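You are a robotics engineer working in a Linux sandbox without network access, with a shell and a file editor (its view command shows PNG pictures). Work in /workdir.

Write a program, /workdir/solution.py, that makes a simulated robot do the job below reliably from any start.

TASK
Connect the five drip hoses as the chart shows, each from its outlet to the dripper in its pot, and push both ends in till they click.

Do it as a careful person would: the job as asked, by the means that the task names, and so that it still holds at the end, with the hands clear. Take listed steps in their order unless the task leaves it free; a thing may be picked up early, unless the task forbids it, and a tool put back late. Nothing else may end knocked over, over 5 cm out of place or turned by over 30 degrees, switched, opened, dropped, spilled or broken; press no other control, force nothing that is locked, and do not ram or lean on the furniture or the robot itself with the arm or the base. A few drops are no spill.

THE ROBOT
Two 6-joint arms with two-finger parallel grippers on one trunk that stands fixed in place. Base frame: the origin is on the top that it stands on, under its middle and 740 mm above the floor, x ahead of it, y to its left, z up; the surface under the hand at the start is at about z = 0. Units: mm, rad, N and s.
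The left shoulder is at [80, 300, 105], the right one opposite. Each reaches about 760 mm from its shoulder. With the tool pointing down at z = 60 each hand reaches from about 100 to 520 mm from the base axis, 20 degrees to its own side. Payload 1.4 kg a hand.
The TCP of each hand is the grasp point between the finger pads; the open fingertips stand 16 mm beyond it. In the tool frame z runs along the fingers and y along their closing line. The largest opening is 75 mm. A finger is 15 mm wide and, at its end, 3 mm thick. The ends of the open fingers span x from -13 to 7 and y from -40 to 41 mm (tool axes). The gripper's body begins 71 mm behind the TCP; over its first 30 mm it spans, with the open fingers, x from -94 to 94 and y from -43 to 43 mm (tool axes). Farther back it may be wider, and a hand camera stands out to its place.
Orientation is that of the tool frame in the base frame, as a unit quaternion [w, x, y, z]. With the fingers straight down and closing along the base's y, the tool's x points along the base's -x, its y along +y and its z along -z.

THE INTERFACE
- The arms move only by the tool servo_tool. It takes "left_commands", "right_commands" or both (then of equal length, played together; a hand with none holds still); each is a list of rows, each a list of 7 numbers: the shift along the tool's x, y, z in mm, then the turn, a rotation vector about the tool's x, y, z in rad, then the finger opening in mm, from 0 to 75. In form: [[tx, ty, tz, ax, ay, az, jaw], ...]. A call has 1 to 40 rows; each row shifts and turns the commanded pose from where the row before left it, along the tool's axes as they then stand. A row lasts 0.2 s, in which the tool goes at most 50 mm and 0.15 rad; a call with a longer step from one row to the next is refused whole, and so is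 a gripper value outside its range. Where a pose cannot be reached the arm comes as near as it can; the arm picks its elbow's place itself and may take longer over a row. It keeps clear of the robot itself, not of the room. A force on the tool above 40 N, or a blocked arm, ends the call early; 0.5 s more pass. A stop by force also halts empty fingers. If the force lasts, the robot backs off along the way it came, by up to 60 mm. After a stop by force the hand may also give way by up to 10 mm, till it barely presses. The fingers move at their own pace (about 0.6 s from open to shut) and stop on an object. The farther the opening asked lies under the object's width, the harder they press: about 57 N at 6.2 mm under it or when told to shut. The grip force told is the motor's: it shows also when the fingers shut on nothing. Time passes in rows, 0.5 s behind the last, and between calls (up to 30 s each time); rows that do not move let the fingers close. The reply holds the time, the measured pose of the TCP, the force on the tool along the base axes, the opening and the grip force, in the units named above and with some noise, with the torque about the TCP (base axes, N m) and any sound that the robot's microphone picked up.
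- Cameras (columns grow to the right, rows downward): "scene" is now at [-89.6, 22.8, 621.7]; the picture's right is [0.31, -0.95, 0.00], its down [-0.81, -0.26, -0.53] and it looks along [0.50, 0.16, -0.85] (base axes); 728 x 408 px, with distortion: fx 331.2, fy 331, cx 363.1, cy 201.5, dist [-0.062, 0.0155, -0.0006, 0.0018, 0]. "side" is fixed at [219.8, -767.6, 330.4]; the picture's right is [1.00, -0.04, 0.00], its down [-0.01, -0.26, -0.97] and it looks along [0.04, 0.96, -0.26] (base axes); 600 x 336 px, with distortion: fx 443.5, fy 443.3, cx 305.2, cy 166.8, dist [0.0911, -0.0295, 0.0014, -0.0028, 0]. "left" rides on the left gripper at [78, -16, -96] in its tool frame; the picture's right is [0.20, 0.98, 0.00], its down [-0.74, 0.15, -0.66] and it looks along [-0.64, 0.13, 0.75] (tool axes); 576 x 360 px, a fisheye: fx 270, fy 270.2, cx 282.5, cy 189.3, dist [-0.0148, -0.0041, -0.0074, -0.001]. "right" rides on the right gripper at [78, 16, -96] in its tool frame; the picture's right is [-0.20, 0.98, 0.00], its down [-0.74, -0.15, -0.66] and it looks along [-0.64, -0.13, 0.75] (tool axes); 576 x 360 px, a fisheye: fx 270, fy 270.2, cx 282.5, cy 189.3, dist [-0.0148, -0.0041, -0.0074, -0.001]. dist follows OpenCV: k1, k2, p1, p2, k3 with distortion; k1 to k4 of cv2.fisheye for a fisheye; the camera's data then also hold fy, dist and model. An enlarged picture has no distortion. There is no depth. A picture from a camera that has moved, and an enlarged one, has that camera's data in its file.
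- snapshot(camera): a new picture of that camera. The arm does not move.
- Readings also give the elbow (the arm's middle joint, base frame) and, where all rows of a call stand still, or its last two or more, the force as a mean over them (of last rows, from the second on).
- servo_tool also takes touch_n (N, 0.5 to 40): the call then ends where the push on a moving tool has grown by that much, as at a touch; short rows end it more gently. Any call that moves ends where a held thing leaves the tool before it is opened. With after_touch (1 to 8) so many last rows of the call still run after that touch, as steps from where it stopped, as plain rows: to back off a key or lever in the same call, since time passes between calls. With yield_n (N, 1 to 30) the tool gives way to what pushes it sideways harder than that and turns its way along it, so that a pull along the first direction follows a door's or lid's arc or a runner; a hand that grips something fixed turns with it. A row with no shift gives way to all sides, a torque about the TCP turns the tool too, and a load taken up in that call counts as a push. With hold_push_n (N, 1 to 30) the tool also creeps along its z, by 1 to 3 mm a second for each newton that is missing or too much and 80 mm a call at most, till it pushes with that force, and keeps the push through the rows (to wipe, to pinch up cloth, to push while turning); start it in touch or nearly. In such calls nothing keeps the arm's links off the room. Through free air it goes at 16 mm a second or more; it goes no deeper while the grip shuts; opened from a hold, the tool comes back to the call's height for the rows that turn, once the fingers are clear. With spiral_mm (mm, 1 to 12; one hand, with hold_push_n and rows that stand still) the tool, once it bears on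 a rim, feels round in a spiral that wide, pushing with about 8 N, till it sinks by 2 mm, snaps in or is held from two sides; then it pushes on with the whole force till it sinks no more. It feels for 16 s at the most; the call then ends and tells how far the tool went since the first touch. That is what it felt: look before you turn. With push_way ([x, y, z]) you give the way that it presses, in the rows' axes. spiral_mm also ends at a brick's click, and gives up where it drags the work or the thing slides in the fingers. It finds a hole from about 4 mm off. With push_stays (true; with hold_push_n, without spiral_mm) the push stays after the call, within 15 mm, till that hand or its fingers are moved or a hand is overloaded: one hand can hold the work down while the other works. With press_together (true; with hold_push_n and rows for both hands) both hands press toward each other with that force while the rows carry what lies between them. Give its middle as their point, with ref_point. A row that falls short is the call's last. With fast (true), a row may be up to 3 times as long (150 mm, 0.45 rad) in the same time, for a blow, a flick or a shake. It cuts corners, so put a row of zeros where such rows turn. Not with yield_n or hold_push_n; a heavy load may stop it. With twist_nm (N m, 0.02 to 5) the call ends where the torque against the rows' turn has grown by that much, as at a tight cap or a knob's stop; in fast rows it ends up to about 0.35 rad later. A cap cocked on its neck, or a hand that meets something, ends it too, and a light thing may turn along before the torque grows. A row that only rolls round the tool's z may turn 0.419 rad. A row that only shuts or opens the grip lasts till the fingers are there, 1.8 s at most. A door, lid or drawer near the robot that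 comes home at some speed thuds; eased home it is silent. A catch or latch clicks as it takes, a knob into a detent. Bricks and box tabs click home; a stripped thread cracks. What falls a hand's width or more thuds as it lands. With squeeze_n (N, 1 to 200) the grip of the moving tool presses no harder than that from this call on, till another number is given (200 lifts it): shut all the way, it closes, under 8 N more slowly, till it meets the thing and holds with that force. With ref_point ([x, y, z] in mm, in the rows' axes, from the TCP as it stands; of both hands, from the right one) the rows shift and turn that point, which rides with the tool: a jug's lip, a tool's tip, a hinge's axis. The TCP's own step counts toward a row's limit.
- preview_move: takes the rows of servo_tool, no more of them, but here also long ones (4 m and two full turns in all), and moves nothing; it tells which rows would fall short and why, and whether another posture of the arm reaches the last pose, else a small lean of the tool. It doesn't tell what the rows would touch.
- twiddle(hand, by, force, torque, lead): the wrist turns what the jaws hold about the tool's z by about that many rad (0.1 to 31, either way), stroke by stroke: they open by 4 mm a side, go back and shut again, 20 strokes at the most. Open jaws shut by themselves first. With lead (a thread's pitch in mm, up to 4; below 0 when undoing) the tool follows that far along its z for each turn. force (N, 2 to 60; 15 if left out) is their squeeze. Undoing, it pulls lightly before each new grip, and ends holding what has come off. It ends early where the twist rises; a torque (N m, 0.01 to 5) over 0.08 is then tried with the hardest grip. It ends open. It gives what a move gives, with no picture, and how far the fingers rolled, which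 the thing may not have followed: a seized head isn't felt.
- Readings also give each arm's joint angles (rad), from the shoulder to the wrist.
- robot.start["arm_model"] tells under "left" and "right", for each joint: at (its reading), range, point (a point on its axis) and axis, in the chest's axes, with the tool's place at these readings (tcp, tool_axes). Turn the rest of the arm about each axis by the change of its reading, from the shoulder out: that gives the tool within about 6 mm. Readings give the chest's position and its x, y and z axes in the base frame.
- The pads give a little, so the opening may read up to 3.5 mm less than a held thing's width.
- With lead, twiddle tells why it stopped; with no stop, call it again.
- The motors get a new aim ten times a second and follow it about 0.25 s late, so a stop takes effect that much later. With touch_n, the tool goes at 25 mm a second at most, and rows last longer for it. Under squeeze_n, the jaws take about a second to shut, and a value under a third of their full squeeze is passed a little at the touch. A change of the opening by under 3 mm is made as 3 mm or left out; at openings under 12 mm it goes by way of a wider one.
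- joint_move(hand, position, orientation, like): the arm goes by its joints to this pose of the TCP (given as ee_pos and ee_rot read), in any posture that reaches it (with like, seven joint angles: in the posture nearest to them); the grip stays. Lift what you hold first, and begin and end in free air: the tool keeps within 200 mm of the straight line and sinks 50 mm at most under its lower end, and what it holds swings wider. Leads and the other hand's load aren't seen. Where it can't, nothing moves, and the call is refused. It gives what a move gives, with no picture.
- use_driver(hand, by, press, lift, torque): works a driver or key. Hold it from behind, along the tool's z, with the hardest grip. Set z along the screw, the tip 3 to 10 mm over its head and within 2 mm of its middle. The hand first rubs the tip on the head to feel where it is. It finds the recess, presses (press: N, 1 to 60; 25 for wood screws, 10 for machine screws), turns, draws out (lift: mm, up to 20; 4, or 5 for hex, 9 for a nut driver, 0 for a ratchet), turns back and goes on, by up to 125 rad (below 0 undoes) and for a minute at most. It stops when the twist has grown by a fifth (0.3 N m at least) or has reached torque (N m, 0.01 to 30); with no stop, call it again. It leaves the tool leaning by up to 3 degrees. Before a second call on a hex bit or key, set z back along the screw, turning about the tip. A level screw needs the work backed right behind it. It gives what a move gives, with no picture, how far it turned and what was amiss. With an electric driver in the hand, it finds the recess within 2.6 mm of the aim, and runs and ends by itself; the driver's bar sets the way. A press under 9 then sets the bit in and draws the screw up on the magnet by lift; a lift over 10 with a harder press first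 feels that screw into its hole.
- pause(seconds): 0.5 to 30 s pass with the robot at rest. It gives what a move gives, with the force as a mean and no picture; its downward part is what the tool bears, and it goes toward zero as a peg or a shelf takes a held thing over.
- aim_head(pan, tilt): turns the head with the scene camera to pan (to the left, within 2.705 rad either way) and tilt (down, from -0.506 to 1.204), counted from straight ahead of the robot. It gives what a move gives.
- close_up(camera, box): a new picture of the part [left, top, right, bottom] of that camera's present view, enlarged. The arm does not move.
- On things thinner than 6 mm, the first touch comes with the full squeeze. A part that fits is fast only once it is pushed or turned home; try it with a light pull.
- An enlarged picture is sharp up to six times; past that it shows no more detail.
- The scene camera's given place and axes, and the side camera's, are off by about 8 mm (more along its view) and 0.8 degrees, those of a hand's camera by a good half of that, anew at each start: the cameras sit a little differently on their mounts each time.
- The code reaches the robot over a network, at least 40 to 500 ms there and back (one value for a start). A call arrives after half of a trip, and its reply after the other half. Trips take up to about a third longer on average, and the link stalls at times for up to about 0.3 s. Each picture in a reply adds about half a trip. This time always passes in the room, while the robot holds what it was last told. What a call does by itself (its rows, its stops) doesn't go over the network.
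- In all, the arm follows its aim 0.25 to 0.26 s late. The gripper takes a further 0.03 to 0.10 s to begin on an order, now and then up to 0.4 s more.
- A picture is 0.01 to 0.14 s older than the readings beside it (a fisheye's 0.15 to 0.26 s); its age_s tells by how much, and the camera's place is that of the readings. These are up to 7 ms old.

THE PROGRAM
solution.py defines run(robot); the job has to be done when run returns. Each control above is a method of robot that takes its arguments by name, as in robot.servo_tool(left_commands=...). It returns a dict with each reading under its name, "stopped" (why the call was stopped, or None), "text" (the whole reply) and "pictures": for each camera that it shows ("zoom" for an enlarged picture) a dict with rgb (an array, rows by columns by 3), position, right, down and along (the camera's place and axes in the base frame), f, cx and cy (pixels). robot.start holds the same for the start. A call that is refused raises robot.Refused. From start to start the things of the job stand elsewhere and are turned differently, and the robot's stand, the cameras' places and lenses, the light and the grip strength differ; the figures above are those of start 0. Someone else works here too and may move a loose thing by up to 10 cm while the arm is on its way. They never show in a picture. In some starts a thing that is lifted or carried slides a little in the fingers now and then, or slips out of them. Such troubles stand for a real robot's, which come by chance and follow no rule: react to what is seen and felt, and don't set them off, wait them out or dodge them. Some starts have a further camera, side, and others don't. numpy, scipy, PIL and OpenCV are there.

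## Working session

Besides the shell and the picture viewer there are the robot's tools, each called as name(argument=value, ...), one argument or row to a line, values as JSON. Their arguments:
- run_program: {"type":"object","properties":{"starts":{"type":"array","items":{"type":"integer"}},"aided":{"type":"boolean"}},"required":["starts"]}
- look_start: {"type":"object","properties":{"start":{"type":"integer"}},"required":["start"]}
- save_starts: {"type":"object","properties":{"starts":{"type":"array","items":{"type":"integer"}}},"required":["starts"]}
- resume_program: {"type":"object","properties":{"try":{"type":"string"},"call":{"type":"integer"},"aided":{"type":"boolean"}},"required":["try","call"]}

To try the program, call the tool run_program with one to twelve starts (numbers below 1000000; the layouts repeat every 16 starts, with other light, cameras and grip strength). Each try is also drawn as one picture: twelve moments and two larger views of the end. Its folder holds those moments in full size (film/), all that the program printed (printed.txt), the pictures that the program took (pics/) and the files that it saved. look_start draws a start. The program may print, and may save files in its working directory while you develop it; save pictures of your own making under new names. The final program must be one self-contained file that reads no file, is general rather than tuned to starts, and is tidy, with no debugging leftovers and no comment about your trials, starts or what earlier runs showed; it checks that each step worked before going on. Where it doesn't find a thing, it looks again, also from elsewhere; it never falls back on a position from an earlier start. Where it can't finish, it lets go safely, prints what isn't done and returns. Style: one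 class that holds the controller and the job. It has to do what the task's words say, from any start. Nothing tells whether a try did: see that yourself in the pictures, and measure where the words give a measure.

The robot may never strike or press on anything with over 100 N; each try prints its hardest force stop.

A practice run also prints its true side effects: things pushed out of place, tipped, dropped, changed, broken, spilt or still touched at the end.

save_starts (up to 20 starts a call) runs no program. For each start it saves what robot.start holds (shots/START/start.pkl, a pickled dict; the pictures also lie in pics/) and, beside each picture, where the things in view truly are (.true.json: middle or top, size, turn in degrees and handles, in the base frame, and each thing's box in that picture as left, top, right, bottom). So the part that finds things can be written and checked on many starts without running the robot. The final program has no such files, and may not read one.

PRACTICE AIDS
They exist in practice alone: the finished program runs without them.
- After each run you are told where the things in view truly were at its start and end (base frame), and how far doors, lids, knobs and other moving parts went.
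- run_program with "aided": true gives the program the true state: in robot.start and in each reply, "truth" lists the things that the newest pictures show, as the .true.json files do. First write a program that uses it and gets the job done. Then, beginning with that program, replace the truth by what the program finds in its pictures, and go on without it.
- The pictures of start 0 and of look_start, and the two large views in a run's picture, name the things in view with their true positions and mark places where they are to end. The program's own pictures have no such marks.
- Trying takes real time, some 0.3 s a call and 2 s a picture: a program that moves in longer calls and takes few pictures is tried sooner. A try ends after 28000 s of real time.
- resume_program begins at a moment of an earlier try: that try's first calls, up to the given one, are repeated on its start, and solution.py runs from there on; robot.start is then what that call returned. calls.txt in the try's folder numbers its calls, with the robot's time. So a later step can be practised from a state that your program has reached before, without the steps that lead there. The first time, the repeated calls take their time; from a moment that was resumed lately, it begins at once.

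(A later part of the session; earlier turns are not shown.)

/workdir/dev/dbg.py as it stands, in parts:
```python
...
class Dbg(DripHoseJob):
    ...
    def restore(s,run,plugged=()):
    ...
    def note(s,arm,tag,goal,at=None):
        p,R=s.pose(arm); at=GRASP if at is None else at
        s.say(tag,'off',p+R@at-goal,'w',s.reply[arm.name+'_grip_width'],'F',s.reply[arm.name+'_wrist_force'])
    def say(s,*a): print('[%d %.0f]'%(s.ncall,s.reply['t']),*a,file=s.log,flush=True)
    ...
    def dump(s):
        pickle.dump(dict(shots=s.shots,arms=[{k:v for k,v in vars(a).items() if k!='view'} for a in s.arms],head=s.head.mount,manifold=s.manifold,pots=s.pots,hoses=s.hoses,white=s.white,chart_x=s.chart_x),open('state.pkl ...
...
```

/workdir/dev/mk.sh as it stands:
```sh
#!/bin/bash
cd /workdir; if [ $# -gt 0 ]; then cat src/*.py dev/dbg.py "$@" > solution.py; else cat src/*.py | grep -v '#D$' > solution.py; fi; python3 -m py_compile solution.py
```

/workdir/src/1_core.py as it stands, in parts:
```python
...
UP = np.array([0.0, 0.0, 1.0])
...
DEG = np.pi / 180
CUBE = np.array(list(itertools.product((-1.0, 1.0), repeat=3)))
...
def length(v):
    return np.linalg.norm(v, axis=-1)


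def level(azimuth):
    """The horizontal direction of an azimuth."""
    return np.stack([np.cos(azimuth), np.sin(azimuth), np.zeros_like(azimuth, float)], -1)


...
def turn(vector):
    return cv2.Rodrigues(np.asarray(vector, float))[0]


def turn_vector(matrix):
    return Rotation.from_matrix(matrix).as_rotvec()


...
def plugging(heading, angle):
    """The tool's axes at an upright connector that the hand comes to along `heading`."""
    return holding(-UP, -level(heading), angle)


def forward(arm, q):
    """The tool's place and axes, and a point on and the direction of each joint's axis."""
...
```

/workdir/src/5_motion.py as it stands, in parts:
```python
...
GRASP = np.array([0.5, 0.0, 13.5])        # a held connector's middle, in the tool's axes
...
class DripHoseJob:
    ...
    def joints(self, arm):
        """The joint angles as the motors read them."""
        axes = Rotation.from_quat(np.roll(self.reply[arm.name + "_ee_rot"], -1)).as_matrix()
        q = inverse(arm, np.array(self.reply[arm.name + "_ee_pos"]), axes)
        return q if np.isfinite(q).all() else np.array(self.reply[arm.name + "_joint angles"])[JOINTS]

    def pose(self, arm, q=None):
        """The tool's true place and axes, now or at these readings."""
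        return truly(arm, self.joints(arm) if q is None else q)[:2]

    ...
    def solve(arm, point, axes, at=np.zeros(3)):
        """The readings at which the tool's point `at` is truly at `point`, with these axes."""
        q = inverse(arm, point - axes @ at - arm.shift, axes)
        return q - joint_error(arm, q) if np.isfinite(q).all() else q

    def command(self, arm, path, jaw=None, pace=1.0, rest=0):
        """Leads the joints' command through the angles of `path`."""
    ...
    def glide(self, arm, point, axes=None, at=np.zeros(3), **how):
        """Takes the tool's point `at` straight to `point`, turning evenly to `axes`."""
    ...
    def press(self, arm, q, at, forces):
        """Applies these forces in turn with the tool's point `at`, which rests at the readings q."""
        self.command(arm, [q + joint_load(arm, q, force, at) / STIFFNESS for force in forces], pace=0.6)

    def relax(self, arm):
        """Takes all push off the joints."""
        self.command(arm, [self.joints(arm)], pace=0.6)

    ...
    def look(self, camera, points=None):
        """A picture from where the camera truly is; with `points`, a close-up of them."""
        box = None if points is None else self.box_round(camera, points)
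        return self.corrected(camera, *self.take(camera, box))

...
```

resume_program(
  try="031_start109",
  call=90,
  aided=true,
)

```text
start 109: the program ran to its end; ended at 161 s after 22 calls; force stops 0; side effects: dl green hose b is still touched; dl green hose is still touched; picture: runs/038_start109/film.png
truly, at the start (base frame, mm): green drip hose middle [206.0, -104.0, 3.0]; green hose connector middle [174.0, 120.0, 6.0], turned -168.0 degrees; green hose connector middle [242.0, -327.0, 6.0], turned -169.0 degrees; black drip hose middle [302.0, 18.0, 3.0]; black hose connector middle [306.0, 245.0, 6.0], turned 178.0 degrees; black hose connector middle [299.0, -208.0, 6.0], turned 178.0 degrees; white drip hose middle [155.0, -162.0, 3.0]; white hose connector middle [108.0, 59.0, 6.0], turned -169.0 degrees; white hose connector middle [201.0, -384.0, 6.0], turned -169.0 degrees; brown drip hose middle [242.0, 21.0, 3.0]; brown hose connector middle [243.0, 246.0, 6.0], turned 173.0 degrees; brown hose connector middle [285.0, -198.0, 6.0], turned -163.0 degrees; grey drip hose middle [205.0, -41.0, 4.0]; grey hose connector middle [214.0, 185.0, 6.0], turned -178.0 degrees; grey hose connector middle [203.0, -266.0, 6.0], turned -171.0 degrees; purple orchid pot middle [407.0, -272.0, 74.0], turned -95.0 degrees
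truly, at the end (base frame, mm): green drip hose middle [285.0, 73.0, 28.0]; green hose connector middle [173.0, 118.0, 6.0], turned 166.0 degrees; green hose connector middle [367.0, 82.0, 53.0], turned -171.0 degrees; black drip hose middle [302.0, 18.0, 3.0]; black hose connector middle [306.0, 245.0, 6.0], turned 178.0 degrees; black hose connector middle [299.0, -208.0, 6.0], turned 179.0 degrees; white drip hose middle [155.0, -162.0, 3.0]; white hose connector middle [108.0, 59.0, 6.0], turned -169.0 degrees; white hose connector middle [201.0, -384.0, 6.0], turned -169.0 degrees; brown drip hose middle [242.0, 21.0, 3.0]; brown hose connector middle [243.0, 246.0, 6.0], turned 176.0 degrees; brown hose connector middle [285.0, -198.0, 6.0], turned -161.0 degrees; grey drip hose middle [211.0, -40.0, 5.0]; grey hose connector middle [214.0, 185.0, 6.0], turned 179.0 degrees; grey hose connector middle [203.0, -266.0, 6.0], turned -173.0 degrees; drip manifold middle [364.0, -28.0, 22.0], turned -88.0 degrees
```

```bash
cd /workdir; cat runs/038*/log.txt | cut -c1-200
```

```text
[6 149] 16 0 0 [(6, [369.0, 83.0, 59.0])] [-0.8  0.7  0.2] off [-1.9 -1.1 -3.6] w 11.2 F [-3.6, -4.0, 13.8]
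[8 151] 16 0 -2 [(5, [369.0, 83.0, 59.0])] [ 0.1 -0.6  0.1] off [-3.  -0.1 -4.1] w 11.2 F [0.3, 1.7, 15.1]
[10 152] 16 0 -4 [(3, [369.0, 83.0, 58.0])] [ 0.4 -2.1  0.2] off [-3.3 -0.1 -4.8] w 11.2 F [-0.4, 0.7, 16.8]
[12 153] 16 0 -6 [(1, [368.0, 82.0, 58.0])] [ 0.7 -4.2  0.2] off [-3.5 -0.3 -5.1] w 11.2 F [0.6, 1.7, 17.3]
[14 155] 18 0 -6 [(1, [368.0, 82.0, 58.0])] [ 0.7 -4.2  0.3] off [-4.  -1.3 -5.4] w 11.2 F [0.1, 1.4, 19.9]
[16 156] 20 0 -6 [(1, [368.0, 82.0, 58.0])] [ 0.5 -4.1  0.4] off [-5.  -1.9 -6.7] w 11.2 F [1.0, 1.0, 19.5]
[18 157] 22 0 -6 [(1, [368.0, 82.0, 56.0])] [ 0.  -4.   0.4] off [-5.6 -2.5 -8.6] w 11.2 F [0.1, -1.1, 20.5]
[19 157] !! servo_tool None snap
[20 159] 22 0 -8 [(1, [367.0, 82.0, 53.0])] [ 0.2 -5.3  0.3] off [ -6.3  -2.9 -12.3] w 11.2 F [0.8, 0.7, 18.7]
[22 161] relax [(1, [367.0, 82.0, 53.0])] off [-2.5  1.4 -7.8] w 11.2 F [-2.0, -2.1, -0.5]
```

```bash
cd /workdir; cat > dev/x9.py <<'E'
def run(robot):
    g=Dbg(robot)
    try:
        g.restore('031_start109'); L,arm=g.arms; arm.jaw=0; p,R=g.pose(arm); hold=p+R@GRASP
        ahead=level(10*DEG); side=np.cross(UP,ahead); mouth=hold-20*UP; at=(mouth-p)@R
        for f,a,b in ((16,0,0),(22,0,-3),(24,0,-6),(24,0,-8)):
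            q=g.solve(arm,mouth,turn((a*ahead+b*side)*DEG)@R,at)
            g.press(arm,q,at,[-f*UP]); g.note(arm,'%d %d %d'%(f,a,b),mouth,at)
            if g.clicks: break
        g.relax(arm); g.command(arm,[arm.command],jaw=24,rest=2)
        g.glide(arm,hold-7*UP,plugging(10*DEG,14*DEG),GRASP,pace=.6); g.command(arm,[arm.command],jaw=0,rest=4); g.tag='f'; g.look(arm,hold+28*CUBE); g.look(g.head,hold+(0,0,40)+100*CUBE)
        q=g.joints(arm)
        for f in (14,24,28,31,34,36,38,40):
            g.press(arm,q,GRASP,[-f*UP]); g.note(arm,str(f),hold)
            a,A=forward(arm,arm.command)[:2]; b,B=forward(arm,g.joints(arm))[:2]
            g.say('lag',length(a-b),length(turn_vector(A.T@B)),(arm.command-g.joints(arm))*1000)
            g.reply=g.robot.pause(seconds=1.5); g.note(arm,'pause',hold)
            if g.reply['right_wrist_force'][2]<6: arm.command=g.joints(arm); break
        g.relax(arm)
    except Exception: g.say(traceback.format_exc()[-200:]); print(traceback.format_exc()[-200:])
    g.dump()
E
dev/mk.sh dev/x9.py
```

```text
(no output)
```

resume_program(
  try="031_start109",
  call=90,
  aided=true,
)

```text
start 109: the program ran to its end; ended at 175 s after 23 calls; force stops 0; side effects: dl green hose b is still touched; dl green hose is still touched; picture: runs/039_start109/film.png
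truly, at the start (base frame, mm): green drip hose middle [206.0, -104.0, 3.0]; green hose connector middle [174.0, 120.0, 6.0], turned -168.0 degrees; green hose connector middle [242.0, -327.0, 6.0], turned -169.0 degrees; black drip hose middle [302.0, 18.0, 3.0]; black hose connector middle [306.0, 245.0, 6.0], turned 178.0 degrees; black hose connector middle [299.0, -208.0, 6.0], turned 178.0 degrees; white drip hose middle [155.0, -162.0, 3.0]; white hose connector middle [108.0, 59.0, 6.0], turned -169.0 degrees; white hose connector middle [201.0, -384.0, 6.0], turned -169.0 degrees; brown drip hose middle [242.0, 21.0, 3.0]; brown hose connector middle [243.0, 246.0, 6.0], turned 173.0 degrees; brown hose connector middle [285.0, -198.0, 6.0], turned -163.0 degrees; grey drip hose middle [205.0, -41.0, 4.0]; grey hose connector middle [214.0, 185.0, 6.0], turned -178.0 degrees; grey hose connector middle [203.0, -266.0, 6.0], turned -171.0 degrees; purple orchid pot middle [407.0, -272.0, 74.0], turned -95.0 degrees
truly, at the end (base frame, mm): green drip hose middle [286.0, 73.0, 26.0]; green hose connector middle [173.0, 118.0, 6.0], turned 166.0 degrees; green hose connector middle [368.0, 83.0, 53.0], turned -170.0 degrees; black drip hose middle [302.0, 18.0, 3.0]; black hose connector middle [306.0, 245.0, 6.0], turned 179.0 degrees; black hose connector middle [299.0, -208.0, 6.0], turned 179.0 degrees; white drip hose middle [155.0, -162.0, 3.0]; white hose connector middle [108.0, 59.0, 6.0], turned -169.0 degrees; white hose connector middle [201.0, -384.0, 6.0], turned -169.0 degrees; brown drip hose middle [242.0, 21.0, 3.0]; brown hose connector middle [243.0, 246.0, 6.0], turned 176.0 degrees; brown hose connector middle [285.0, -198.0,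 6.0], turned -161.0 degrees; grey drip hose middle [211.0, -40.0, 5.0]; grey hose connector middle [214.0, 185.0, 6.0], turned 179.0 degrees; yellow orchid pot middle [473.0, 87.0, 74.0], turned -89.0 degrees; drip manifold middle [364.0, -28.0, 22.0], turned -88.0 degrees
untimeError(f"the {arm.name} arm stopped: {self.reply['stopped']}")
RuntimeError: the right arm stopped: stopped in row 1 (right hand): the arm was blocked; the commanded pose is now the measured one
```

```bash
cd /workdir; cat runs/039*/log.txt | cut -c1-200
```

```text
[5 149] 16 0 0 off [-1.9 -1.1 -3.6] w 11.2 F [-3.6, -4.0, 13.8]
[6 151] 22 0 -3 off [-5.4 -2.6 -7.8] w 11.2 F [-0.7, 0.6, 21.1]
[7 152] 24 0 -6 off [-5.9 -3.6 -9.7] w 11.2 F [-0.4, 0.9, 23.7]
[8 152] !! servo_tool None snap
[8 152] 24 0 -8 off [ -6.4  -3.1 -12.4] w 11.2 F [0.1, 0.3, 21.9]
[15 162] 14 off [-0.1  0.3 -7.8] w 11.2 F [0.9, 0.5, 14.6]
[15 162] lag 47.51054068611105 0.11995123096348737 [ -2.6  65.4  66.1 -11.9   3.2  -2.8]
[16 164] pause off [-0.2  0.4 -7.9] w 11.2 F [-0.2, 0.6, 14.1]
[17 165] 24 off [ -1.3  -0.6 -10.7] w 11.2 F [1.0, 1.2, 23.5]
[17 165] lag 79.06549393892419 0.20126817005925704 [ -4.3 115.1 101.4 -15.7   5.8  -2.9]
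[18 167] pause off [ -1.2  -0.8 -10.9] w 11.2 F [-1.4, -0.1, 23.7]
[19 168] 28 off [ -1.6  -1.1 -11.4] w 11.2 F [-3.5, -3.0, 23.5]
[19 168] lag 92.02998215210495 0.23264726663370877 [ -4.  129.4 128.2 -25.5   8.1  -3.2]
[20 170] pause off [ -1.6  -1.1 -11.8] w 11.2 F [-3.7, -2.8, 25.9]
[21 171] 31 off [ -2.1  -1.8 -16.2] w 11.2 F [-2.1, -2.4, 27.6]
[21 171] lag 97.58233542012738 0.2519074538360881 [ -3.9 144.3 122.8 -15.6   9.9  -1.6]
[22 174] pause off [ -2.2  -1.7 -16.3] w 11.2 F [-3.3, -2.3, 27.2]
[23 174] !! servo_tool stopped in row 1 (right hand): the arm was blocked; the commanded pose is now the measured one None
[23 175] untimeError(f"the {arm.name} arm stopped: {self.reply['stopped']}")
RuntimeError: the right arm stopped: stopped in row 1 (right hand): the arm was blocked; the commanded pose is now the measured one
```

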